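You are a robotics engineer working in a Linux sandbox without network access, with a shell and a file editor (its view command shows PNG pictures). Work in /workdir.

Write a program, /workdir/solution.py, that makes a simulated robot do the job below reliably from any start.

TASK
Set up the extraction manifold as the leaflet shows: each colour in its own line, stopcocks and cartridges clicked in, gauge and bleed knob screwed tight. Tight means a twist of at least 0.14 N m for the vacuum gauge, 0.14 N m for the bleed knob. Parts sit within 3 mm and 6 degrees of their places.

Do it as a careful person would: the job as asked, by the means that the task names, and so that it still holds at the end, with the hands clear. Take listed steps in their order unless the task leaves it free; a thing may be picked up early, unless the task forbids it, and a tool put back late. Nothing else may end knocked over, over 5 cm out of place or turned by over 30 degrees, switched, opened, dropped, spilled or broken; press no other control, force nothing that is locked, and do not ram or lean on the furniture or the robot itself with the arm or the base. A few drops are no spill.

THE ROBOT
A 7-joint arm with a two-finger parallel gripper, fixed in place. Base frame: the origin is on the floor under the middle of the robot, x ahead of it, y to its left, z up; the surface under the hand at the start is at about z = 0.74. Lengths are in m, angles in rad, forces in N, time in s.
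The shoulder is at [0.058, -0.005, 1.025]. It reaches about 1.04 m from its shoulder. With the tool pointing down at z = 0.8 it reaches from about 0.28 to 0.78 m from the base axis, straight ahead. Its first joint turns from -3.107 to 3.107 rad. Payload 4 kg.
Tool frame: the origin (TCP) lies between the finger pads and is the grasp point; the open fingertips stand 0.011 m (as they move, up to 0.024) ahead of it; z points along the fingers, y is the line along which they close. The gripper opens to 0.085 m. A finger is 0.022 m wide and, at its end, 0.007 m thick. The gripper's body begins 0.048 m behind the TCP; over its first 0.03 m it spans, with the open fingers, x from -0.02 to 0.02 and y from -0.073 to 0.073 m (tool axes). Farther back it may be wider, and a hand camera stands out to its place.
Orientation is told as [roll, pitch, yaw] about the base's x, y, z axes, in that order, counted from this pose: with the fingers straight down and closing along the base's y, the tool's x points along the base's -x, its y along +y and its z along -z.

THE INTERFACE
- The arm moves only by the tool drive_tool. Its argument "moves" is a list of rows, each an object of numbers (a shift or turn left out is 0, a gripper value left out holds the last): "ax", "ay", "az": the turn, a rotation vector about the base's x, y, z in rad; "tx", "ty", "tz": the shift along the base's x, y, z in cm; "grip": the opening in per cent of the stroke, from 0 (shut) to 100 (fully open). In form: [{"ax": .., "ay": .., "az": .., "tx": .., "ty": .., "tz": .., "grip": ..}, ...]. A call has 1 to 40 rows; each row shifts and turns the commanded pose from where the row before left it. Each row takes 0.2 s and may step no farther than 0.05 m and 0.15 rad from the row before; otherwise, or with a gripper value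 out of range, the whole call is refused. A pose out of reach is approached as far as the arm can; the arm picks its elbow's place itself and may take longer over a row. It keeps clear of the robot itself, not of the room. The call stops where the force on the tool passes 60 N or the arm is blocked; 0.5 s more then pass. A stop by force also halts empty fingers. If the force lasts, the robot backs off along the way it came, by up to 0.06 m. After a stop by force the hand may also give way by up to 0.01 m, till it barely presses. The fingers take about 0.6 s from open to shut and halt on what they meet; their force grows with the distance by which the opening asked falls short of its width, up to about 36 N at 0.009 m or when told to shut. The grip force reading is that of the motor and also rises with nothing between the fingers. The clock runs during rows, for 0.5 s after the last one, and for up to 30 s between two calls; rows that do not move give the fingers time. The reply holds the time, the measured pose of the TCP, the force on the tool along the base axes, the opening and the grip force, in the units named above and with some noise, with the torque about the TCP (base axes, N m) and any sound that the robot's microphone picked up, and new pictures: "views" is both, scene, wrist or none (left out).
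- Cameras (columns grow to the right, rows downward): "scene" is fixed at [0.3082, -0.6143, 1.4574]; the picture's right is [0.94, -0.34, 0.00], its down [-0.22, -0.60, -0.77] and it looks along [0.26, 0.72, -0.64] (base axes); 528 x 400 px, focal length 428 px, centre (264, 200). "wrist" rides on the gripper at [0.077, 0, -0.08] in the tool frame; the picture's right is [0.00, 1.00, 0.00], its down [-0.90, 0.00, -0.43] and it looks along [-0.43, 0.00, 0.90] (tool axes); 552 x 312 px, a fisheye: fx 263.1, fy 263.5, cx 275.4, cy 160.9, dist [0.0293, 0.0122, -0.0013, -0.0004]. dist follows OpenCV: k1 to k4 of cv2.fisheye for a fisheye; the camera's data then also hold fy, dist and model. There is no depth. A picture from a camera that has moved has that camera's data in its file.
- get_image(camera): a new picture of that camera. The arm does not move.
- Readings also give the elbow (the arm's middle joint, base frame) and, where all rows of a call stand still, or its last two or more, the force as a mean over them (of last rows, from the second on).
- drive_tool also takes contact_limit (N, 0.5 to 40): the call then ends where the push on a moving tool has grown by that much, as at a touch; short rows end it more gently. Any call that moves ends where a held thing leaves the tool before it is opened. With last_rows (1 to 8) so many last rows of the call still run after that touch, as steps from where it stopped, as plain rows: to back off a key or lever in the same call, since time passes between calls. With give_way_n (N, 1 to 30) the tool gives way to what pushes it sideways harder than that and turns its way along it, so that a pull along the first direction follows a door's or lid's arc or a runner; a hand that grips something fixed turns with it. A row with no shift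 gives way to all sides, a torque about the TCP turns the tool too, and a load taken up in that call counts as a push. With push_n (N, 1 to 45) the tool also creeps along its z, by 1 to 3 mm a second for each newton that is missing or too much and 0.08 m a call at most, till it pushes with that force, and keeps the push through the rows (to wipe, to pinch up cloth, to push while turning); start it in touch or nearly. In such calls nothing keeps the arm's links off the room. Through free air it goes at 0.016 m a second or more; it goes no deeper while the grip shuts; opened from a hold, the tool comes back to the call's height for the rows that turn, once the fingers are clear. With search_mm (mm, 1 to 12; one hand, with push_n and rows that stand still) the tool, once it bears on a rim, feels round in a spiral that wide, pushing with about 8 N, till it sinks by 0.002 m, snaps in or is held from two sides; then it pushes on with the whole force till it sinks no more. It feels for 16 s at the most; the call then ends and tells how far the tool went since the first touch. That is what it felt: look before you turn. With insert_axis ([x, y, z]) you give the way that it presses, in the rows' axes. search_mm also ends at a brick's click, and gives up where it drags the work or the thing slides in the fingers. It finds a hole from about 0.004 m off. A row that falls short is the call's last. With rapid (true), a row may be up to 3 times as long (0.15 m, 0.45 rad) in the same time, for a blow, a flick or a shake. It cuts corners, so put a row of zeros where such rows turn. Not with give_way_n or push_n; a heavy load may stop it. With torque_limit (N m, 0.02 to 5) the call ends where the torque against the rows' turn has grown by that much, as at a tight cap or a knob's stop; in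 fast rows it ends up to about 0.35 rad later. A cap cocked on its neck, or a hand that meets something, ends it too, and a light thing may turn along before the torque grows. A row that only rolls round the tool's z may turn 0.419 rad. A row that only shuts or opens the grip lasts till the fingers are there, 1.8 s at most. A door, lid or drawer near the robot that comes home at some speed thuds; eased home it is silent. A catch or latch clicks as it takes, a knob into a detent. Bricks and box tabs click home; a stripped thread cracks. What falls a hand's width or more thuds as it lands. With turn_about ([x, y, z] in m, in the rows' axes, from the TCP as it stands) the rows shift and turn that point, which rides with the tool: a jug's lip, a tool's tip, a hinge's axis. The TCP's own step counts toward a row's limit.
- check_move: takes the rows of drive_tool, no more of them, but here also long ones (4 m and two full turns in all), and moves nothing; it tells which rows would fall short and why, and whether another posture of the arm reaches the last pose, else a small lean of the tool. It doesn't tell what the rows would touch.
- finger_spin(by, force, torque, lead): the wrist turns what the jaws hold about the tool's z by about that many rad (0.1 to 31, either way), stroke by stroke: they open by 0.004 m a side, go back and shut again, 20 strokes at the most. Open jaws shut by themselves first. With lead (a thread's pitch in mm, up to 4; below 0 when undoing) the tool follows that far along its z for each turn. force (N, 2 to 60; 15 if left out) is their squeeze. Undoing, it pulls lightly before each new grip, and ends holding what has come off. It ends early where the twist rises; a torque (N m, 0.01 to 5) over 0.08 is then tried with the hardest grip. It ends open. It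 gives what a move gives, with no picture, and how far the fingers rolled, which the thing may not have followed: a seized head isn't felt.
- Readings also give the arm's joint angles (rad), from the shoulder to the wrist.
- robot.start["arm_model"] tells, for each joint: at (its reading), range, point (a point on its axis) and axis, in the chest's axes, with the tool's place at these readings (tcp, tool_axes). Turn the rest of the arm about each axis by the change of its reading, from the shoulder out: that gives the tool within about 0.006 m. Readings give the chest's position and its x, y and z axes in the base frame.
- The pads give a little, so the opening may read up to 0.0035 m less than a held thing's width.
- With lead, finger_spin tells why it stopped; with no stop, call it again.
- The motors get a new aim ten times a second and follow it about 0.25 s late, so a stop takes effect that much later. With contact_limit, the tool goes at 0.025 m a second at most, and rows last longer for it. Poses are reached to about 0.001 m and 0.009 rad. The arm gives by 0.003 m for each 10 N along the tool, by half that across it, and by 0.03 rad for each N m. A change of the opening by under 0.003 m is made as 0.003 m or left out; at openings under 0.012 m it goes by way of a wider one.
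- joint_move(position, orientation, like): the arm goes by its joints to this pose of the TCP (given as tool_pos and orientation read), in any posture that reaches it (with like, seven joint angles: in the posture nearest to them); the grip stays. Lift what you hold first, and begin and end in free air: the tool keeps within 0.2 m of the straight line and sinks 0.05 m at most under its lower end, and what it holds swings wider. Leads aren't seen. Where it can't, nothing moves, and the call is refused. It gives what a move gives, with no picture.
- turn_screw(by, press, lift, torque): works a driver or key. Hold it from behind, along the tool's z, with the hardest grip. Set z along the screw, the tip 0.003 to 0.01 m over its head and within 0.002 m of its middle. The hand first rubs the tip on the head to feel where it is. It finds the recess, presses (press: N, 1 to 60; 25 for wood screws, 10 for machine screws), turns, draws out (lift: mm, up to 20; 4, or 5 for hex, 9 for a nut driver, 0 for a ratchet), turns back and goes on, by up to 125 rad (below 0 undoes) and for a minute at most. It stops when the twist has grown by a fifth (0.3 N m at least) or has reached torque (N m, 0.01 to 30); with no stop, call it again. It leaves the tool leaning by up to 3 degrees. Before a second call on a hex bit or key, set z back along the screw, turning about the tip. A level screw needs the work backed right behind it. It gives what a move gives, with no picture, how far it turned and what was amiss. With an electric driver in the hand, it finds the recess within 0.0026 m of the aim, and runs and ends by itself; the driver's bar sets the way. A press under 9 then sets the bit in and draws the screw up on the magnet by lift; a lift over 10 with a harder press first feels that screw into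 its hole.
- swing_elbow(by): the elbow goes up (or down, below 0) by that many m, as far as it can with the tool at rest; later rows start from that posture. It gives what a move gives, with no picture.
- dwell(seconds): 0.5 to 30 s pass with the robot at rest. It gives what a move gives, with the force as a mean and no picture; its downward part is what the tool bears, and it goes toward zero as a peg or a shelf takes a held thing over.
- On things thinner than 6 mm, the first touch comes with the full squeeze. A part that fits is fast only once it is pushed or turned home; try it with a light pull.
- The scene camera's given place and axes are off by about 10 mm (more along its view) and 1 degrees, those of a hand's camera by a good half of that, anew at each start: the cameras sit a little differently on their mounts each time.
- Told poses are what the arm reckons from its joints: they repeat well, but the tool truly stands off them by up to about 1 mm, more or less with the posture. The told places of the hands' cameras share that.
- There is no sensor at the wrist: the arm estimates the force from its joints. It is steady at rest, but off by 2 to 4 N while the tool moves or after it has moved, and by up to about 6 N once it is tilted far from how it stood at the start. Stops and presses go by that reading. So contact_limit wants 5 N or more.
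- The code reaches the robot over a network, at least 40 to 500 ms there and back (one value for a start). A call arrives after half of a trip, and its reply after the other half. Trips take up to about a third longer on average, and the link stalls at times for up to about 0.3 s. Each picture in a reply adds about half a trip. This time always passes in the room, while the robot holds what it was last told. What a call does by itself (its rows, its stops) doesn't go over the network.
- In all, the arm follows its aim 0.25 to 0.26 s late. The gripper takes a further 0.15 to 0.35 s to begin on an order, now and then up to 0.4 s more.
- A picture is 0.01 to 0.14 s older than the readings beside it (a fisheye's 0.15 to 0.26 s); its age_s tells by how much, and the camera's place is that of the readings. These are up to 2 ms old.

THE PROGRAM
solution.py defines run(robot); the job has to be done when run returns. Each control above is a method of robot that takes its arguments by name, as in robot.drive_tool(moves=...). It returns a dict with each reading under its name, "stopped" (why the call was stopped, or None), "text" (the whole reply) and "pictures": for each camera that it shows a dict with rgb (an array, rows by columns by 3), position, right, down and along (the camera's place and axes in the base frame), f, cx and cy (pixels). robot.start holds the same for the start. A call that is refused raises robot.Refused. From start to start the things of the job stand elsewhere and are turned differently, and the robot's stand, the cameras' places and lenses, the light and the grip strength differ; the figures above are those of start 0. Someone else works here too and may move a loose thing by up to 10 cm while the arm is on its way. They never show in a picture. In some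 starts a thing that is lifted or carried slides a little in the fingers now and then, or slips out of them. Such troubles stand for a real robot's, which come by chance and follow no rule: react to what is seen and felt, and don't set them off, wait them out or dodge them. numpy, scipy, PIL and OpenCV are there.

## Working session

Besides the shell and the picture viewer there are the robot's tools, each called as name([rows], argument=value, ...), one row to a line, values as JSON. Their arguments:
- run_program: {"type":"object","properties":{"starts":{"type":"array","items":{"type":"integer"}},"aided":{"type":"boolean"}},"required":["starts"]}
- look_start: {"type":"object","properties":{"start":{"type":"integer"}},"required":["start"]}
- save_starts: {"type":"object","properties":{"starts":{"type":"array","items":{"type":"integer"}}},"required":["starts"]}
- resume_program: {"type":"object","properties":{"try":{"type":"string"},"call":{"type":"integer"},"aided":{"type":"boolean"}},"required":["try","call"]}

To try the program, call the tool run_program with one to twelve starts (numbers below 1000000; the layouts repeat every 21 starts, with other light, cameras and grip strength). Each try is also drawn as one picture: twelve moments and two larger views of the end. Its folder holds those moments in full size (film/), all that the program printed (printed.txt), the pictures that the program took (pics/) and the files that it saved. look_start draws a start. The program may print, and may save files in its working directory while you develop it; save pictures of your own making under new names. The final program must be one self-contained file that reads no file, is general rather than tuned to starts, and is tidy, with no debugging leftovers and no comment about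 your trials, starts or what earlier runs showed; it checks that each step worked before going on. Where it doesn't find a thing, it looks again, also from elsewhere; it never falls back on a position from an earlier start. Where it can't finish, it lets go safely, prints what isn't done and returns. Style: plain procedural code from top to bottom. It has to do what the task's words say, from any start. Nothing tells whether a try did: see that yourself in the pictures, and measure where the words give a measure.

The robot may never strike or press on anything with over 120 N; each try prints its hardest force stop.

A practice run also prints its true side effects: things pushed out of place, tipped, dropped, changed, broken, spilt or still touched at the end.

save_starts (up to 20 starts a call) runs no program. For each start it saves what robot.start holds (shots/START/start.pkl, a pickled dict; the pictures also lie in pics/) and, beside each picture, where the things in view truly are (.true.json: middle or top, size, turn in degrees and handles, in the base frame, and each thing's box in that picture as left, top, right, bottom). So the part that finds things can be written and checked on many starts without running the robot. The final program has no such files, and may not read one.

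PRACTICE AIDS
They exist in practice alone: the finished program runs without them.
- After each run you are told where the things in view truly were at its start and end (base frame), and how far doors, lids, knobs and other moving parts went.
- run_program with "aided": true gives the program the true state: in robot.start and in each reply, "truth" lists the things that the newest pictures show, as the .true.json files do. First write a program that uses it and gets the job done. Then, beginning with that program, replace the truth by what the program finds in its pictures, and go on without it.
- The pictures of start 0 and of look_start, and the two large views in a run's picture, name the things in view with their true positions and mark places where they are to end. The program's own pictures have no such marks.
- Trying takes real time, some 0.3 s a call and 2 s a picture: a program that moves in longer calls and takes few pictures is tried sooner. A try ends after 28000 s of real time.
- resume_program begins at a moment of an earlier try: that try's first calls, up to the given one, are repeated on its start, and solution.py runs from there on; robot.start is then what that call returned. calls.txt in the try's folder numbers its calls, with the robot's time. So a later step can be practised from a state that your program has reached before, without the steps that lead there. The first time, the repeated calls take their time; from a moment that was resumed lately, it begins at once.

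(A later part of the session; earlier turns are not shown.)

View /workdir/runs/066_start5004/film.png

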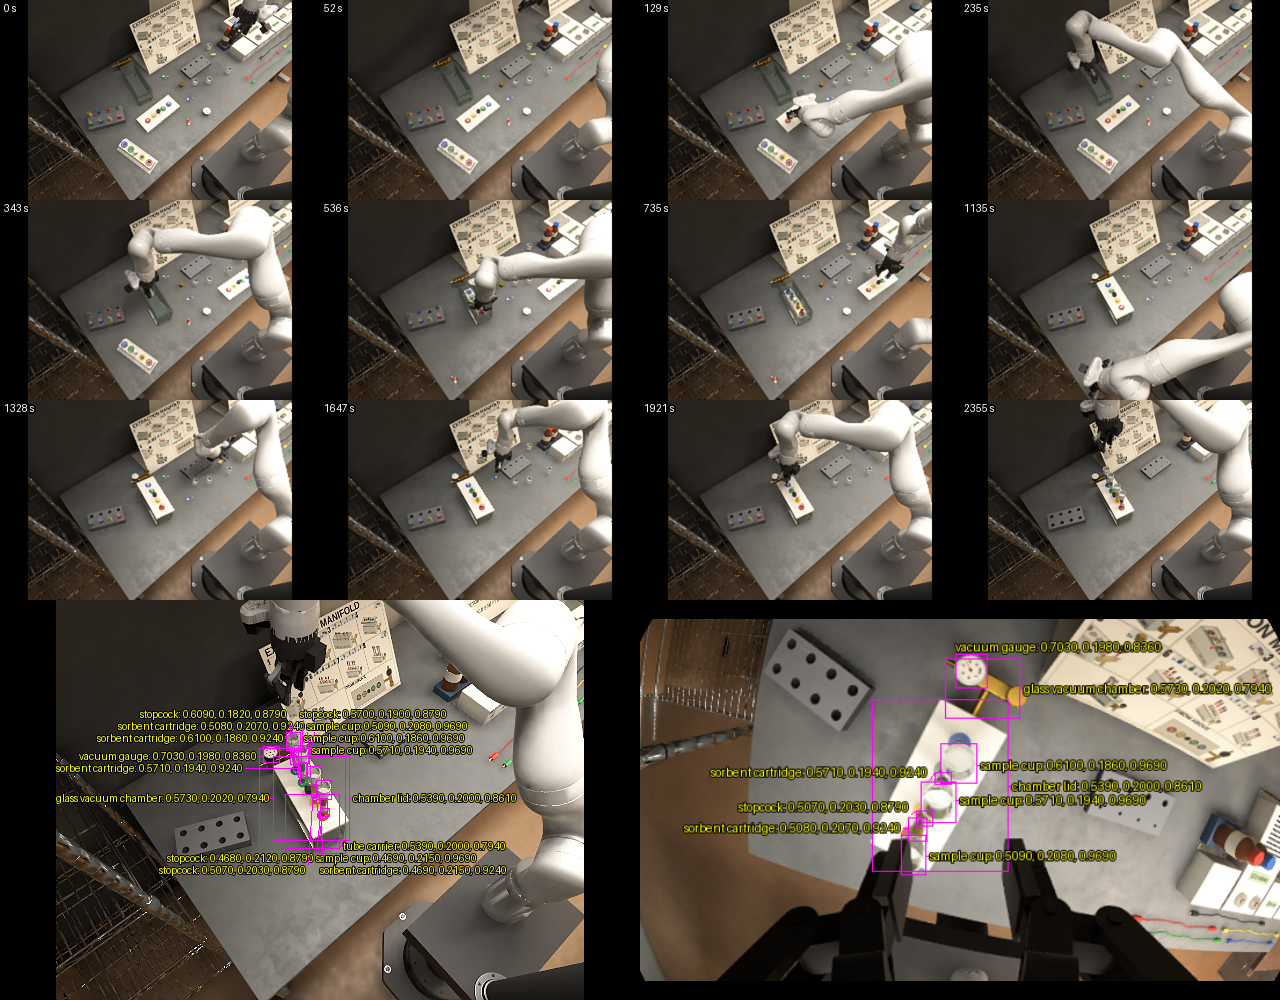

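```bash
cd /workdir && cat > endv.py <<'EOF'
import sys,glob,cv2,numpy as np
run=sys.argv[1]; k=int(sys.argv[2]) if len(sys.argv)>2 else -2
ims=[]
for d in sorted(glob.glob(f'runs/{run}_start*')):
    fs=sorted(glob.glob(d+'/pics/*wrist.png'))
    im=cv2.imread(fs[k]); im=im[0:270,60:490].copy()
    cv2.putText(im,d[-4:],(3,14),0,0.5,(255,0,255),1); ims.append(im)
while len(ims)%3: ims.append(np.zeros_like(ims[0]))
cv2.imwrite('v/m.png',np.vstack([np.hstack(ims[i:i+3]) for i in range(0,len(ims),3)]))
EOF
python3 endv.py 066 -2; ls runs/066_start5000/pics | tail -5
```

```text
861_wrist.png
863_wrist.json
863_wrist.png
865_wrist.json
865_wrist.png
```

View /workdir/v/m.png

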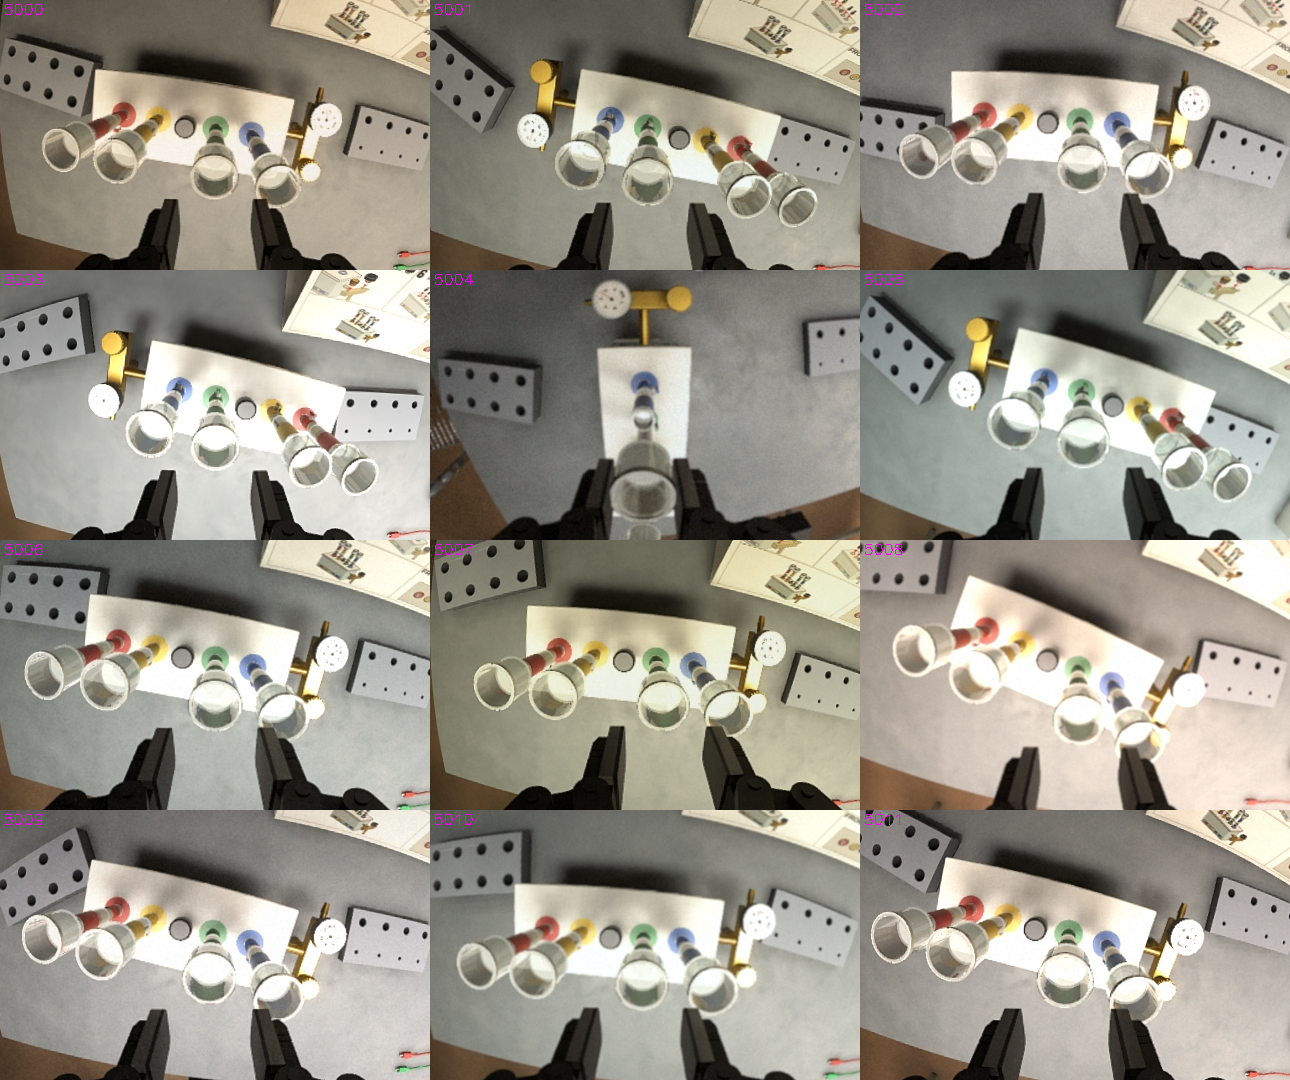

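```bash
cd /workdir && sed -n 40,330p src/a_shapes.py
```

```text
         "cup": Part(0.0281, 0.028, "lid", 0.104, 0.014)}

# A thing's name is its kind and, if it has one, its line. These are the leaflet's steps.
STEPS = ([("carrier",)] + [("tube", line) for line in range(4)] + [("lid",), ("bleed knob",), ("gauge",)]
         + [(kind, line) for kind in ("stopcock", "cartridge", "cup") for line in range(4)])


class Stuck(Exception):
    """A step that can't be done."""


class Lost(Stuck):
    """A thing that can't be found anywhere."""


# ---------------------------------------------------------------- poses

def pose(x=0.0, y=0.0, z=0.0, yaw=0.0, pitch=0.0):
    """A shift, then a turn about z, then a turn about the new y."""
    c, s, cp, sp = np.cos(yaw), np.sin(yaw), np.cos(pitch), np.sin(pitch)
    return np.array([[c * cp, -s, c * sp, x], [s * cp, c, s * sp, y], [-sp, 0, cp, z], [0, 0, 0, 1.0]])


def screw(step):
    """The pose of a shift (step[:3]) and a rotation vector (step[3:])."""
    T = pose(*step[:3])
    T[:3, :3] = cv2.Rodrigues(np.array(step[3:], float))[0]
    return T


def unscrew(T):
    return np.r_[T[:3, 3], Rotation.from_matrix(T[:3, :3]).as_rotvec()]


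def apply(T, points):
    return np.asarray(points) @ T[:3, :3].T + T[:3, 3]


def raised(T, height):
    return pose(z=height) @ T


def yaw_of(T):
    """The turn about the vertical, told by the y axis, which leaning leaves level."""
    return np.arctan2(-T[0, 1], T[1, 1])


def wrap(angle):
    return (angle + np.pi) % (2 * np.pi) - np.pi


def apart(A, B):
    return np.linalg.norm(A[:3, 3] - B[:3, 3])


# ---------------------------------------------------------------- shapes

def cylinder(radius, z0, z1, look, x=0.0, y=0.0, frame=np.eye(4)):
    """A piece is its frame, its half sizes, whether it is round, and its look."""
    return frame @ pose(x, y, (z0 + z1) / 2), np.array([radius, radius, (z1 - z0) / 2]), True, look


def disc(radius, z, look, x=0.0, y=0.0):
    return cylinder(radius, z - 0.0001, z + 0.0001, look, x, y)


def box(x0, x1, y0, y1, z0, z1, look, frame=np.eye(4)):
    low, high = np.array([x0, y0, z0]), np.array([x1, y1, z1])
    return frame @ pose(*(low + high) / 2), abs(high - low) / 2, False, look


def solids(pieces):
    """A shape: the pieces as one array for each of their four entries."""
    return tuple(np.array(column) for column in zip(*pieces))


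def placed(shape, T):
    return (T @ shape[0],) + shape[1:]


def grown(shape, margin):
    return (shape[0], shape[1] + margin) + shape[2:]


def joined(shapes):
    return tuple(np.concatenate(column) for column in zip(*shapes))


def picked(shape, which):
    return tuple(column[which] for column in shape)


@functools.lru_cache(None)
def shape_of(kind, colour=None):
    """A thing's pieces in its own frame."""
    lines = list(enumerate(LINES))
    along_x, along_y = pose(pitch=np.pi / 2), pose(yaw=np.pi / 2, pitch=np.pi / 2)
    if kind == "chamber":
        pieces = [box(-.108, .108, s * .0365, s * .0445, 0, .108, GLASS) for s in (-1, 1)]
        pieces += [box(s * .100, s * .108, -.0445, .0445, 0, .108, GLASS) for s in (-1, 1)]
        pieces += [disc(.007, .0005, DARK, s * .0952, t * .0321) for s in (-1, 1) for t in (-1, 1)]
        pieces += [box(x - .014, x + .014, -.0447, -.0446, .0158, .0273, c) for c, x in lines]
        pieces += [box(-.09, .09, -.0445, -.044, .013, .030, PLAIN)]
        pieces += [cylinder(.004, .0805, .0905, BRASS, *xy) for xy in STUDS.values()]
        pieces += [box(.150, .171, -.0495, .045, .0626, .0805, BRASS),
                   cylinder(.005, .108, .150, BRASS, frame=pose(z=.0715) @ along_x),
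                   cylinder(.004, .045, .069, BRASS, frame=pose(.1603, 0, .0715) @ along_y),
                   cylinder(.005, 0, .0626, BRASS, .1603, 0)]
    elif kind == "carrier":
        pieces = [box(-.0985, .0985, -.0345, .0345, 0, .006, PLAIN),
                  box(-.0985, .0985, -.018, .018, .006, .0422, PLAIN),
                  cylinder(.006, .0422, .068, PLAIN), cylinder(.009, .068, .086, PLAIN)]
        pieces += [disc(.0157, .0424, c, x) for c, x in lines] + [disc(.0103, .0425, PLAIN, x) for x in LINES]
    elif kind == "lid":
        pieces = [box(-.098, .098, -.0345, .0345, 0, .007, PLAIN), box(-.112, .112, -.048, .048, .007, .0181, PLAIN),
                  box(-.1115, .1115, -.0478, .0478, .0181, .0183, BRIGHT),
                  cylinder(.007, .0184, .025, DARK), cylinder(.011, .025, .040, DARK)]
        for c, x in lines:
            pieces += [disc(.0143, .0184, c, x), cylinder(.0062, .0185, .027, PALE, x), disc(.0022, .027, DARK, x)]
    elif kind == "tube":
        pieces = [cylinder(.0075, 0, .0525, PLAIN), cylinder(.008, .0525, .0783, colour),
                  cylinder(.0082, .0783, .080, BRIGHT), disc(.0066, .080, PLAIN)]
    elif kind == "cartridge":
        pieces = [cylinder(.002, 0, .008, PALE), cylinder(.0068, .008, .0325, PALE),
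                  cylinder(.0082, .0325, .062, colour), cylinder(.0081, .062, .0697, PALE),
                  cylinder(.0081, .0697, .070, BRIGHT), disc(.0058, .070, PLAIN)]
    elif kind == "stopcock":
        pieces = [cylinder(.002, 0, .008, PALE), cylinder(.0068, .008, .0248, colour),
                  cylinder(.006, .0248, .035, PALE), cylinder(.003, -.0115, 0, PALE, frame=pose(z=.0165) @ along_y),
                  box(-.002, .002, -.014, -.0115, .0095, .0235, colour), disc(.0022, .035, PLAIN)]
    elif kind == "cup":
        pieces = [cylinder(.005, 0, .014, PALE), cylinder(.010, .014, .020, PALE), cylinder(.0144, .020, .0474, PALE),
                  disc(.0147, .0475, BRIGHT), disc(.0126, .0476, PLAIN)]
    elif kind == "gauge":
        pieces = [cylinder(.010, 0, .0125, PLAIN), cylinder(.0195, .0123, .025, DARK),
                  cylinder(.0199, .025, .0279, PALE), disc(.0182, .028, BRIGHT), disc(.0019, .0283, DARK)]
    elif kind == "bleed knob":
        pieces = [cylinder(.010, 0, .0135, BRASS), cylinder(.0135, .0135, .0253, BRASS)]
    elif kind == "holder":
        pieces = [box(-.089, .089, -.044, .044, 0, .0179, PLAIN)]
        pieces += [disc(r, .018, DARK, x, y) for x in SLOTS for y, r in ((-.024, .003), (.024, .0066))]
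    elif kind == "rack":
        pieces = [box(-.089, .089, -.044, .044, 0, .034, PLAIN)]
    elif kind == "full rack":
        pieces = [box(-.089, .089, -.044, .044, 0, .034, PLAIN)]
        for x in SLOTS:
            pieces += [cylinder(.008, .0565, .0825, TINTED, x, ROWS["tube"]),
                       disc(.0078, .0826, PLAIN, x, ROWS["tube"]),
                       cylinder(.008, .036, .0665, TINTED, x, ROWS["cartridge"]),
                       cylinder(.0079, .0665, .074, BRIGHT, x, ROWS["cartridge"])]
    elif kind == "leaflet":
        sheet = pose(z=.003, pitch=0.52)
        pieces = [box(0, .001, -.2115, .2115, 0, .297, BRIGHT, sheet), box(.002, .16, -.21, .21, 0, .002, PLAIN)]
        pieces += [cylinder(.0085, -.0002, 0, c, frame=sheet @ pose(0, -.081 - .586 * x, .0425) @ along_x)
                   for c, x in lines]
    else:   # the neighbour's apparatus: two bottles in a tray, beside white cases
        pieces = [box(-.035, .032, -.097, .036, 0, .019, BLUE), box(-.166, -.054, -.11, .02, 0, .0495, PLAIN),
                  box(-.166, -.054, -.11, .02, .0495, .05, BRIGHT), box(-.166, .122, -.4, -.115, 0, .055, PLAIN)]
        for colour, y in ((RED, 0), (BLUE, -.0615)):
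            pieces += [cylinder(.028, .019, .122, PLAIN, 0, y), cylinder(.0135, .124, .141, colour, 0, y)]
    return solids(pieces)


def surface(frame, half, is_round, spacing):
    """Points all over a piece."""
    ticks = [np.linspace(-h, h, int(np.ceil(2 * h / spacing)) + 1) for h in half]
    points = np.stack(np.meshgrid(*ticks), -1).reshape(-1, 3)
    points = points[(abs(points) > half - 1e-9).any(1)]
    if is_round:
        points[:, :2] *= (abs(points[:, :2]).max(1) / (np.hypot(*points[:, :2].T) + 1e-12))[:, None]
    return apply(frame, points)


def distances(shape, points, most=0.04):
    """How far each point lies outside the shape, up to most."""
    frames, halves, rounds, _ = shape
    centres, extents = frames[:, :3, 3], np.einsum("pij,pj->pi", abs(frames[:, :3, :3]), halves) + most
    near = np.flatnonzero(((centres + extents > points.min(0)) & (centres - extents < points.max(0))).all(1))
    point, piece = np.nonzero((abs(points[:, None] - centres[near]) < extents[near]).all(2))
    piece = near[piece]
    local = np.einsum("ni,nij->nj", points[point] - centres[piece], frames[piece, :3, :3])
    out, radial = abs(local) - halves[piece], np.hypot(local[:, 0], local[:, 1]) - halves[piece, 0]
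    out[rounds[piece], 0], out[rounds[piece], 1] = radial[rounds[piece]], -1
    least = np.full(len(points), most)
    np.minimum.at(least, point, np.linalg.norm(np.maximum(out, 0), axis=1) + np.minimum(out.max(1), 0))
    return least


def cast(shape, eye, targets):
    """The piece that each ray from the eye meets first (-1: none), and where (1: at the target)."""
    frames, halves, rounds, _ = shape
    start = np.einsum("pi,pij->pj", eye - frames[:, :3, 3], frames[:, :3, :3])
    way = ((targets - eye) @ frames[:, :3, :3]) + 1e-12
    start, halves = start[:, None], halves[:, None]
    one, other = (-halves - start) / way, (halves - start) / way
    enter, leave = np.minimum(one, other).max(2), np.maximum(one, other).min(2)
    a, b = (way[..., :2] ** 2).sum(2), (way * start)[..., :2].sum(2)
    square = b * b - a * ((start[..., :2] ** 2).sum(2) - halves[..., 0] ** 2)
    root = np.sqrt(np.maximum(square, 0))
    enter[rounds] = np.maximum(enter, (-b - root) / a)[rounds]
    leave[rounds] = np.where(square > 0, np.minimum(leave, (root - b) / a), -1)[rounds]
    enter[(enter > leave) | (enter < 0)] = np.inf
    depth = enter.min(0)
    return np.where(np.isfinite(depth), enter.argmin(0), -1), depth


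def outlines(shape, eye):
    """Points along the pieces' edges as the eye sees them, with tangents and their piece.

    Glass has none, nor has a print that is seen edge on.
    """
    found = []
    for i, (frame, half, is_round, look) in enumerate(zip(*shape)):
        local_eye = apply(inverse(frame), eye)
        if look == GLASS or half.min() < 0.0003 and abs(local_eye[half.argmin()]) < 0.25 * np.linalg.norm(local_eye):
            continue
        spacing = 0.012 * np.linalg.norm(local_eye)
        levels = (half[2],) if half[2] < 0.0005 else (half[2], -half[2])
        strokes = []
        if is_round:
            count = int(np.clip(6.3 * half[0] / spacing, 8, 32))
            turn = np.arange(count) * 2 * np.pi / count
            c, s, zero = np.cos(turn), np.sin(turn), np.zeros(count)
            for z in levels:
                found.append((apply(frame, np.c_[half[0] * c, half[0] * s, zero + z]),
                              np.c_[-s, c, zero] @ frame[:3, :3].T, np.full(count, i)))
            spread = np.arccos(half[0] / max(half[0], np.hypot(*local_eye[:2])))
            for side in np.arctan2(local_eye[1], local_eye[0]) + np.array([-spread, spread]):
                strokes.append(((half[0] * np.cos(side), half[0] * np.sin(side), 0), 2))
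        else:
            for s in (-1, 1):
                strokes += [((0, s * half[1], z), 0) for z in levels] + [((s * half[0], 0, z), 1) for z in levels]
                strokes += [((s * half[0], t * half[1], 0), 2) for t in (-1, 1)]
        for middle, axis in strokes:
            count = int(min(2 * half[axis] / spacing, 14))
            if count:
                steps = ((np.arange(count) + 0.5) / count * 2 - 1)[:, None] * half[axis] * np.eye(3)[axis]
                found.append((apply(frame, middle + steps), np.tile(frame[:3, axis], (count, 1)), np.full(count, i)))
    return joined(found)


def edges(shape, eye):
    """The edges that show: points, a step across each, and the look that the step leaves."""
    points, tangents, owner = outlines(shape, eye)
    across = np.cross(tangents, points - eye)
    across *= 0.0003 / (np.linalg.norm(across, axis=1)[:, None] + 1e-12)
    opaque = np.flatnonzero(shape[3] != GLASS)
    piece, depth = cast(picked(shape, opaque), eye, np.r_[points - across, points + across])
    piece, depth = np.where(piece < 0, -1, opaque[piece]).reshape(2, -1), depth.reshape(2, -1)
    looks = np.where(piece < 0, PLAIN, shape[3][piece])
    own = piece == owner
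    shows = (own[0] != own[1]) & (np.where(own[0], depth[1], depth[0]) > 0.985) & (looks[0] != looks[1])
    across[looks[1] < looks[0]] *= -1
    return points[shows], across[shows], looks.min(0)[shows]


# ---------------------------------------------------------------- the hand

OPEN = 0.0853
CAMERA = np.array([0.077, 0.0, -0.08])
SIGHT = np.array([-0.432, 0.0, 0.902])


def fingertip(gap):
    """How far the fingertips stand ahead of the TCP."""
    return np.sqrt(0.0575 ** 2 - (0.037 - (OPEN - gap) / 2) ** 2) - 0.033


def fingers(gap):
    """The fingers in the tool's frame."""
    tip, pieces = fingertip(gap), []
    for width, thickness, front, back in ((.011, .008, 0, .018), (.011, .013, .018, .041), (.0175, .033, .041, .060),
                                          (.020, .033, .060, .080), (.014, .052, .060, .080)):
        outer = min(gap / 2 + thickness, 0.075)
        pieces += [box(-width, width, side * gap / 2, side * outer, tip - back, tip - front, PLAIN) for side in (-1, 1)]
    return solids(pieces)


@functools.lru_cache(None)
def hand(gap):
    """Fingers, palm, camera and wrist in the tool's frame, as points with a margin each (x, y, z, margin)."""
    pieces = [(piece, 0.007 if i < 4 else 0.011) for i, piece in enumerate(zip(*fingers(gap)))]
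    span = 0.063 + 0.11 * gap
    pieces += [(box(-.014, .014, -span, span, -.1, -.05, PLAIN), 0.012),
               (box(-.02, .02, -.045, .045, -.1, -.05, PLAIN), 0.014),
               (box(.03, .10, -.04, .04, -.14, -.065, PLAIN), 0.016),
               (cylinder(.045, -.36, -.09, PLAIN), 0.024)]
    return np.concatenate([np.insert(surface(*piece[:3], spacing), 3, max(spacing - 0.009, 0) / 2, axis=1)
                           for piece, spacing in pieces])
```

```bash
cd /workdir && cat src/b_vision.py src/c_search.py
```

```text
# ---------------------------------------------------------------- pictures

def whitening(rgb, gain):
    """The gains that turn the table grey, sought near these; without any, it is the picture's prevailing colour."""
    sample = rgb[10:200:3, 40:-40:3].reshape(-1, 3)
    sample = sample[(sample.min(1) > 0.15) & (sample.max(1) < 0.95)]
    gains = sample.max(1)[:, None] / sample
    gain = np.median(gains, axis=0) if gain is None else gain
    for tolerance in (0.12, 0.06):
        grey = np.ptp(sample * gain, axis=1) < tolerance * (sample * gain).max(1)
        if grey.sum() > 50:
            gain = np.median(gains[grey], axis=0)
    return gain


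def develop(raw, tool, gap, gain):
    """A hand camera's picture as layers (each colour, any colour, lightness) with its pose."""
    rgb = raw["rgb"].astype(np.float32) / 255
    gain = whitening(rgb, gain)
    rgb = cv2.GaussianBlur(np.minimum(rgb * gain, 1), (0, 0), 0.6)
    hue, saturation, value = cv2.split(cv2.cvtColor(rgb, cv2.COLOR_RGB2HSV))
    layers = [saturation * value * np.clip(2 - 2 * abs((hue - middle + 180) % 360 - 180) / width, 0, 1)
              for middle, width in HUES]
    u, _, vt = np.linalg.svd(np.array([raw["right"], raw["down"], raw["along"]], float).T)
    told = pose(*raw["position"])
    told[:3, :3] = u @ vt
    return {"layers": np.array(layers + [saturation * value, rgb.mean(2)], np.float32), "gain": gain,
            "told": told, "pose": told, "fingers": placed(fingers(gap), tool), "dist": raw["dist"],
            "focal": np.array([raw["f"], raw["fy"]]), "centre": np.array([raw["cx"], raw["cy"]])}


def project(picture, points):
    """The pixels at which the fisheye shows the points."""
    q = apply(inverse(picture["pose"]), points)
    radius = np.hypot(q[..., 0], q[..., 1]) + 1e-9
    angle = np.arctan2(radius, q[..., 2])
    a2, (k1, k2, k3, k4) = np.minimum(angle * angle, 2), picture["dist"]
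    bent = angle * (1 + a2 * (k1 + a2 * (k2 + a2 * (k3 + a2 * k4))))
    return picture["centre"] + picture["focal"] * q[..., :2] * (bent / radius)[..., None]


def framed(picture, pixels, border=4):
    """Whether the pixels lie in the usable part of the picture."""
    height, width = picture["layers"].shape[1:]
    u, v = pixels[..., 0], pixels[..., 1]
    return ((u > border) & (u < width - border) & (v > border) & (v < height - border)
            & (np.hypot(u - width / 2, v - height / 2) < 0.52 * width))


def in_front(shape, eye, points):
    """The opaque pieces that might hide some of the points, and the first piece in any case."""
    middle = points.mean(0)
    way, offsets = middle - eye, shape[0][:, :3, 3] - eye
    aside = offsets - np.clip(offsets @ way / (way @ way), 0, 1)[:, None] * way
    spread = np.linalg.norm(points - middle, axis=1).max()
    near = np.linalg.norm(aside, axis=1) < np.linalg.norm(shape[1], axis=1) + spread
    near[0] = True
    return picked(shape, near & (shape[3] != GLASS))


def measure(picture, shape, reach, blockers):
    """Looks for the shape's edges within reach (pixels).

    Gives their points, their offsets in pixels, the offsets' change with the points, and
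    whether an edge was found.
    """
    eye = picture["pose"][:3, 3]
    points, across, looks = edges(shape, eye)
    if not len(points):
        return points, np.zeros(0), points, np.zeros(0, bool)
    pixels = project(picture, points)
    normal = project(picture, points + across) - pixels
    length = np.linalg.norm(normal, axis=1)[:, None]
    normal /= length
    free = framed(picture, pixels)
    blockers = in_front(joined([picture["fingers"]] + blockers), eye, points)
    for side in (-1.5, 1.5):
        free &= cast(blockers, eye, points + side * across / length)[1] > 1
    points, looks, pixels, normal = points[free], looks[free], pixels[free], normal[free]
    if not len(points):
        return points, np.zeros(0), points, np.zeros(0, bool)
    steps, each = np.arange(-reach - 2.5, reach + 2.51, 0.5), np.arange(len(points))
    where = (pixels[:, None] + steps[:, None] * normal[:, None]).astype(np.float32)
    profiles = np.array([cv2.remap(layer, where, None, cv2.INTER_LINEAR, borderMode=cv2.BORDER_REPLICATE)
                         for layer in picture["layers"]])
    own, light, steps = profiles[np.minimum(looks, DARK), each], profiles[DARK], steps[4:-4]
    drop, darkening = own[:, 3:-5] - own[:, 5:-3], light[:, 3:-5] - light[:, 5:-3]
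    purity = np.maximum(own - 0.01, 0) / (light + 0.1)
    shaded = -0.6 * darkening * np.clip((purity[:, :-8] - purity[:, 8:]) / 0.06, 0, 1)
    drop[looks < BRASS] = np.maximum(drop, shaded)[looks < BRASS]
    drop[looks == DARK] *= -1
    drop[looks == PALE] = np.maximum(drop, -0.25 * drop)[looks == PALE]
    drop[looks == BRASS] = np.maximum(drop, np.maximum(0.6 * darkening, -0.3 * darkening))[looks == BRASS]
    peaks = (drop[:, 1:-1] >= drop[:, :-2]) & (drop[:, 1:-1] >= drop[:, 2:])
    best = (peaks * drop[:, 1:-1] / (1 + (steps[1:-1] / reach) ** 2)).argmax(1) + 1
    before, peak, after = (drop[each, best + k] for k in (-1, 0, 1))
    offsets = steps[best] + 0.25 * np.clip((after - before) / (2 * peak - before - after + 1e-6), -1, 1)
    found = peaks[each, best - 1] & (peak > 0.025)
    slopes = np.stack([((project(picture, points + 1e-4 * axis) - pixels) * normal).sum(1) / 1e-4
                       for axis in np.eye(3)], 1)
    return points, offsets, slopes, found


def equations(sighting, frame, reach):
    """Weighted rows that tell the sighting's offsets from a small screw in the frame, and the weights."""
    points, offsets, slopes, found = sighting
    slopes = slopes @ frame[:3, :3]
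    rows = np.c_[slopes, np.cross(apply(inverse(frame), points), slopes)]
    weight = found * np.sqrt(min(1, 40 / max(found.sum(), 1))) / max(0.4, reach / 4)
    return rows * weight[:, None], offsets * weight, weight


def solve(rows, offsets, spreads, so_far):
    """The step that explains most of the offsets, keeping the sum of steps within its spreads."""
    trust, step = np.ones(len(offsets)), np.zeros(len(spreads))
    scale = 1.5 * np.median(abs(offsets[offsets != 0])) if offsets.any() else 1
    for shrink in (1, 0.8, 0.6, 0.5):
        trust = 1 / (1 + ((offsets - rows @ step) / max(scale * shrink * 2, 0.3)) ** 2)
        scaled = rows * spreads
        step = spreads * np.linalg.solve(scaled.T @ (scaled * trust[:, None]) + np.eye(len(spreads)),
                                         scaled.T @ (trust * offsets) - so_far / np.maximum(spreads, 1e-9))
    return step


def fit(shape, T, pictures, spreads, frame, blockers):
    """Moves the shape from T onto its edges in the pictures.

    The spreads tell how far it may shift along and turn about the axes of the frame. Besides, all
    edges may show a little too far out or in, and each of several pictures may be a little off.
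    Gives the pose and, for each edge point, whether it was met.
    """
    spreads = np.r_[spreads, 0.3, [0.0006 * (len(pictures) > 1)] * 3 * len(pictures)]
    total, start = np.zeros(len(spreads)), inverse(frame) @ T
    pixel = min(apart(picture["pose"], frame) / picture["focal"][0] for picture in pictures)
    for reach in np.clip(np.round(np.array([0.007, 0.005, 0.003, 0.0015, 0]) / pixel), 1.5, 12):
        parts = []
        for i, picture in enumerate(pictures):
            own = slice(7 + 3 * i, 10 + 3 * i)
            here = frame @ pose(*total[own])
            sighting = measure(picture, placed(shape, here @ screw(total[:6]) @ start), reach, blockers)
            by_thing, offsets, weights = equations(sighting, here @ pose(*total[:3]), reach)
            rows = np.zeros((len(offsets), len(total)))
            rows[:, :6], rows[:, 6], rows[:, own] = by_thing, weights, by_thing[:, :3]
            parts.append((rows, offsets, sighting[3] & (abs(sighting[1]) < 0.9)))
        rows, offsets, met = joined(parts)
        if len(offsets) < 8:
            return T, np.zeros(0, bool)
        total[6] = 0
        total = total + solve(rows, offsets, spreads, total)
    return frame @ screw(total[:6]) @ start, met


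def share_of(met, doubt=12):
    """The share of edge points that were met, counted lower where there are few."""
    return met.sum() / (len(met) + doubt)


# ---------------------------------------------------------------- searching

CELL = 0.0025


def worth(picture, blockers):
    """How much each pixel counts: nothing on the fingers and blockers, little near them."""
    height, width = picture["layers"].shape[1:]
    mask = framed(picture, np.stack(np.meshgrid(np.arange(width), np.arange(height)), -1)).astype(np.uint8)
    for shape in [picture["fingers"]] + blockers:
        for piece in zip(*picked(shape, shape[3] != GLASS)):
            pixels = project(picture, surface(*piece[:3], max(piece[1].max() / 2, 0.005)))
            if framed(picture, pixels).any():
                cv2.fillConvexPoly(mask, cv2.convexHull(pixels.round().astype(np.int32)), 0)
    return np.clip((cv2.distanceTransform(mask, cv2.DIST_L2, 3) - 2) / 4, 0, 1)


def plan_of(pictures, low, high, blockers=()):
    """Readies the pictures to be seen from above, over the area from low to high."""
    xs, ys = (a + CELL * np.arange(4 * np.ceil((b - a) / CELL / 4)) for a, b in zip(low, high))
    return {"grid": np.stack(np.meshgrid(xs, ys, indexing="ij"), -1),
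            "views": [(picture, worth(picture, list(blockers))) for picture in pictures]}


def slices(plan, level, layer):
    """Each picture's layer on the plan's cells at a height, with where it is valid and its weight."""
    size = plan["grid"].shape[1::-1]
    rough = cv2.resize(plan["grid"], None, fx=0.25, fy=0.25, interpolation=cv2.INTER_AREA)
    rough = np.dstack([rough, np.full(rough.shape[:2], level)])
    for picture, valid in plan["views"]:
        pixels = cv2.resize(project(picture, rough).astype(np.float32), size)
        valid = cv2.remap(valid, pixels, None, cv2.INTER_LINEAR)
        near = cv2.resize(np.linalg.norm(rough - picture["pose"][:3, 3], axis=2).astype(np.float32) ** -4, size)
        yield cv2.remap(picture["layers"][layer], pixels, None, cv2.INTER_LINEAR), valid, valid * near


def evidence(plan, level, look, radius):
    """Up to 1 for each cell: whether a spot of this look and radius shows there, at that height."""
    if (level, look, radius) not in plan:
        total, weights = 0, 5.0
        for values, valid, weight in slices(plan, level, min(look, DARK)):
            both = np.dstack([values * valid, valid + 1e-4])
            inner = cv2.GaussianBlur(both, (0, 0), 0.55 * radius / CELL)
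            outer = cv2.blur(both, (2 * round(2.2 * radius / CELL) + 1,) * 2)
            rise = (inner[..., 0] / inner[..., 1] - outer[..., 0] / outer[..., 1]) * (-1 if look == DARK else 1)
            total, weights = total + weight * rise / (abs(rise) + 0.05), weights + weight
        plan[level, look, radius] = np.tanh(2 * total / weights)
    return plan[level, look, radius]


def spots(shape):
    """The shape as spots seen from above: on coloured and pale pieces, and inside bright and dark rims.

    Each has a place, a look, a radius and a weight.
    """
    coloured, pale = [], []
    for frame, half, _, look in zip(*picked(shape, (shape[3] <= TINTED) | (shape[3] == PALE))):
        extent = abs(frame[:3, :3]) @ half
        long = extent[:2].argmax()
        radius, count = extent[1 - long], max(1, round(extent[long] / extent[1 - long] / 1.5))
        for step in ((np.arange(count) + 0.5) / count * 2 - 1) * extent[long]:
            if 0.0015 < radius < 0.02:
                spot = frame[:3, 3] + step * np.eye(3)[long], min(look, BRIGHT), max(radius, 0.003)
                (pale if look == PALE else coloured).append(spot)
    points, across, looks = edges(shape, (TABLE + 0.8) * UP)
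    radius = max(0.003, np.ptp(points, axis=0).max() / 40)
    inside = points - 0.4 * radius * across / np.linalg.norm(across, axis=1)[:, None]
    rims = [(point, look, radius) for point, look in zip(inside, looks) if look in (DARK, BRIGHT)]
    groups = (coloured, 2), (pale, min(len(pale) / 3, 1)), (rims[::len(rims) // 24 + 1], min(len(rims) / 12, 1.5))
    return [spot + (weight / len(group),) for group, weight in groups for spot in group]


def guesses(plan, shape, rests):
    """The poses, with scores, in which the shape's spots agree best with the plan."""
    found = []
    for rest, turns in rests:
        marks = spots(placed(shape, rest))
        for yaw in turns:
            score = 0
            for point, look, radius, weight in marks:
                shown = evidence(plan, round(point[2] / 0.004) * 0.004, look, round(radius, 3))
                x, y, _ = apply(pose(yaw=yaw), point) / CELL
                shown = cv2.warpAffine(shown, np.float32([[1, 0, -y], [0, 1, -x]]), shown.shape[::-1])
                score = score + shown * float(weight / sum(mark[3] for mark in marks))
            for _ in range(max(4, 16 // len(turns))):
                i, j = np.unravel_index(score.argmax(), score.shape)
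                found.append((float(score[i, j]), plan["grid"][i, j], pose(*plan["grid"][i, j], yaw=yaw) @ rest))
                cv2.circle(score, (int(j), int(i)), 8, -1, -1)
    kept = []
    for score, place, T in sorted(found, key=lambda guess: -guess[0]):
        rivals = [other for _, there, other in kept if np.linalg.norm(place - there) < 0.015]
        unlike = all(np.trace(other[:3, :3].T @ T[:3, :3]) < 2.5 or abs(other[2, 3] - T[2, 3]) > 0.005
                     for other in rivals)
        if len(kept) < 24 and len(rivals) < 4 and unlike and (not kept or score > kept[0][0] - 0.25):
            kept.append((score, place, T))
    return [(score, T) for score, _, T in kept]


def rests_of(kind, fallen, floor):
    """The ways in which a thing may rest on a floor, over the origin, each with the turns worth trying.

    A floor over the table may have holes for a part to stand in.
    """
    def turns(count):
        return np.arange(count) * 2 * np.pi / count

    def lying(height, roll=0.0, pitch=np.pi / 2):
        return pose(z=floor + height, pitch=pitch) @ pose(z=-HEIGHT[kind] / 2, yaw=roll), turns(16)

    spins, holed = turns(8 if kind == "stopcock" else 1), int(floor > TABLE)
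    upright, upturned = (pose(z=floor), spins), (pose(z=floor + HEIGHT.get(kind, 0), pitch=np.pi), spins)
    if kind == "stopcock":
        return ([lying(0.007, roll) for roll in (0.33, -0.6, -1.57, -2.54, -3.47)]
                + [(pose(z=floor - 0.0055), spins)] * holed + [upturned] * fallen)
    if kind == "cup":
        return ([upright, lying(0.0142), lying(0.0142, pitch=1.134)]
                + [(pose(z=floor - 0.012), spins)] * holed + [upturned] * fallen)
    if kind == "gauge":
        return [upright] + [lying(0.0199), lying(0.0166, pitch=0.888), upturned] * fallen
    if kind == "bleed knob":
        return [upright] + [lying(0.0135), lying(0.0128, pitch=1.317), upturned] * fallen
    if kind in ROWS:
        return [lying(0.008)]
    return [(pose(z=floor), np.linspace(-0.1, 0.1, 7) if kind in ("leaflet", "apparatus") else turns(120))]


def stands(T):
    return T[2, 2] > 0.9


def lies(T):
    return abs(T[2, 2]) <= 0.9


def heading_of(T):
    """Where a lying thing's top points, or how another is turned."""
    return np.arctan2(T[1, 2], T[0, 2]) if lies(T) else yaw_of(T)


def middle_of(kind, T):
    return apply(T, [0, 0, HEIGHT.get(kind, 0.04) / 2])


def best_views(pictures, point, count):
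    """The nearest pictures that show the point. Those from straight above or with glare around it come later."""
    def drawback(picture):
        way, (u, v) = picture["pose"][:3, 3] - point, project(picture, point).astype(int)
        glare = np.mean(picture["layers"][DARK, v - 20:v + 20, u - 20:u + 20] > 0.92)
        return np.linalg.norm(way) * (1 + glare) * (1.3 if way[2] > 0.93 * np.linalg.norm(way) else 1)

    shown = [p for p in pictures if framed(p, project(p, point), 20)
             and cast(p["fingers"], p["pose"][:3, 3], point[None])[1][0] > 1]
    return sorted(shown, key=drawback)[:count]


def settle(kind, shape, T, pictures, blockers):
    """Fits a thing that rests on something: it may shift, turn and roll, but hardly rise or tip."""
    turn = 0 if kind in HEIGHT and kind != "stopcock" else 0.3
    tip = 0.015 if kind in HEIGHT and stands(T) and T[2, 3] > TABLE + 0.002 else 0
    spreads = (0.01, 0.01, 0, turn, 0.01, 0.3) if lies(T) else (0.01, 0.01, tip / 50, tip, tip, turn)
    frame = pose(*middle_of(kind, T), heading_of(T))
    return fit(shape, T, pictures, spreads, frame, blockers)


def trails(picture, point, colour):
    """Whether the colour at a point runs on far from it, as from a plug along its cable."""
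    layer = picture["layers"][colour]
    u, v = np.clip(project(picture, point), 1, np.array(layer.shape[::-1]) - 2).astype(int)
    patches = cv2.connectedComponents((layer >= 0.3 * layer[v - 1:v + 2, u - 1:u + 2].mean()).astype(np.uint8))[1]
    length = np.ptp(np.argwhere(patches == patches[v, u]), axis=0).max() / picture["focal"][0]
    return length * np.linalg.norm(picture["pose"][:3, 3] - point) > 0.06


def spout_shown(T, pictures, blockers):
    """The share of the edges of a cup's spout that show. It is what tells a lying cup's ends apart."""
    cup = placed(shape_of("cup"), T)
    spout, rest = picked(cup, [0]), picked(cup, [1, 2])
    _, offsets, _, found = joined([measure(picture, spout, 2, blockers + [rest]) for picture in pictures])
    return share_of(found & (abs(offsets) < 1.5), 6)


def likeliest(kind, shape, tried, pictures, blockers):
    """The best of some guesses after each was fitted, and the share of its edges that were met."""
    best = (-1, None, 0)
    for score, T in tried:
        views = best_views(pictures, middle_of(kind, T), 3)
        if views:
            frames, _, _, looks = placed(shape, T)
            plug = lies(T) and looks.min() < BRASS and np.mean(
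                [trails(view, frames[looks.argmin(), :3, 3], looks.min()) for view in views]) > 0.6
            T, met = settle(kind, shape, T, views, blockers)
            met &= not plug
            if kind == "cup" and lies(T):
                score += 0.8 * min(spout_shown(T, views, blockers) - share_of(met), share_of(met) / 3)
            best = max(best, (score / 2 + share_of(met, 80), T, share_of(met)), key=lambda entry: entry[0])
    return best[1:]


def recognise(kind, shape, T, pictures, blockers, fallen, floor):
    """Fits a thing near T.

    One that lies is also tried end for end and in its other ways of lying, one that has fallen in all ways.
    """
    tried, (x, y, _) = [(0, T)], middle_of(kind, T)
    for rest, turns in rests_of(kind, fallen, floor):
        if fallen and kind in HEIGHT:
            tried += [(0, pose(x, y, yaw=turn) @ rest) for turn in turns]
        if lies(T) and lies(rest):
            tried += [(0, pose(x, y, yaw=heading_of(T) + flip) @ pose(shift) @ rest)
                      for flip, shift in itertools.product((0, np.pi), (0, -0.008, 0.008, -0.016, 0.016))]
    return likeliest(kind, shape, tried, pictures, blockers)


def table_edge(pictures, low, high, axis, sense):
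    """Where the grey table ends along an axis, if the pictures show that."""
    plan = plan_of(pictures, low, high)
    tint, light = (sum(values * weight for values, _, weight in slices(plan, TABLE, layer)).sum(1 - axis)
                   for layer in (TINTED, DARK))
    weight = sum(weight for _, _, weight in slices(plan, TABLE, DARK)).sum(1 - axis)
    profile = (tint / (light + 1e-6))[::sense]
    rises = np.array([profile[i:i + 12].min() - np.median(profile[i - 12:i]) for i in range(12, len(profile) - 12)])
    rises[weight[::sense][24:] < 100] = 0
    places = (plan["grid"][:, 0, 0], plan["grid"][0, :, 1])[axis][::sense][12:-12]
    return places[rises.argmax()] if rises.max() > 0.14 else None


def calibrated(pictures, shape, T, mount):
    """The hand camera's error on its mount, corrected by pictures of one thing taken from several sides.

    Also gives the share of the thing's edges that were met.
    """
    spreads = np.r_[[0.008] * 3, [0.015] * 3, 0.02, 0.02, 0, 0, 0, 0.1, [0.0004] * 3 * len(pictures)]
    total = np.r_[unscrew(mount), np.zeros(len(spreads) - 6)]
    for reach in (20, 14, 9, 6, 4, 2.5, 1.5, 1.5):
        parts = []
        for i, picture in enumerate(pictures):
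            picture["pose"], own = picture["told"] @ screw(total[:6]), slice(12 + 3 * i, 15 + 3 * i)
            here = pose(*total[own]) @ T @ screw(total[6:12])
            sighting = measure(picture, placed(shape, here), reach, [])
            by_thing, offsets, _ = equations(sighting, here, reach)
            rows = np.zeros((len(offsets), len(total)))
            rows[:, :6], rows[:, 6:12] = -equations(sighting, picture["pose"], reach)[0], by_thing
            rows[:, own] = equations(sighting, pose(), reach)[0][:, :3]
            parts.append((rows, offsets, sighting[3] & (abs(sighting[1]) < 0.9)))
        rows, offsets, met = joined(parts)
        total = total + solve(rows, offsets, spreads, total)
    return screw(total[:6]), met.mean()
```

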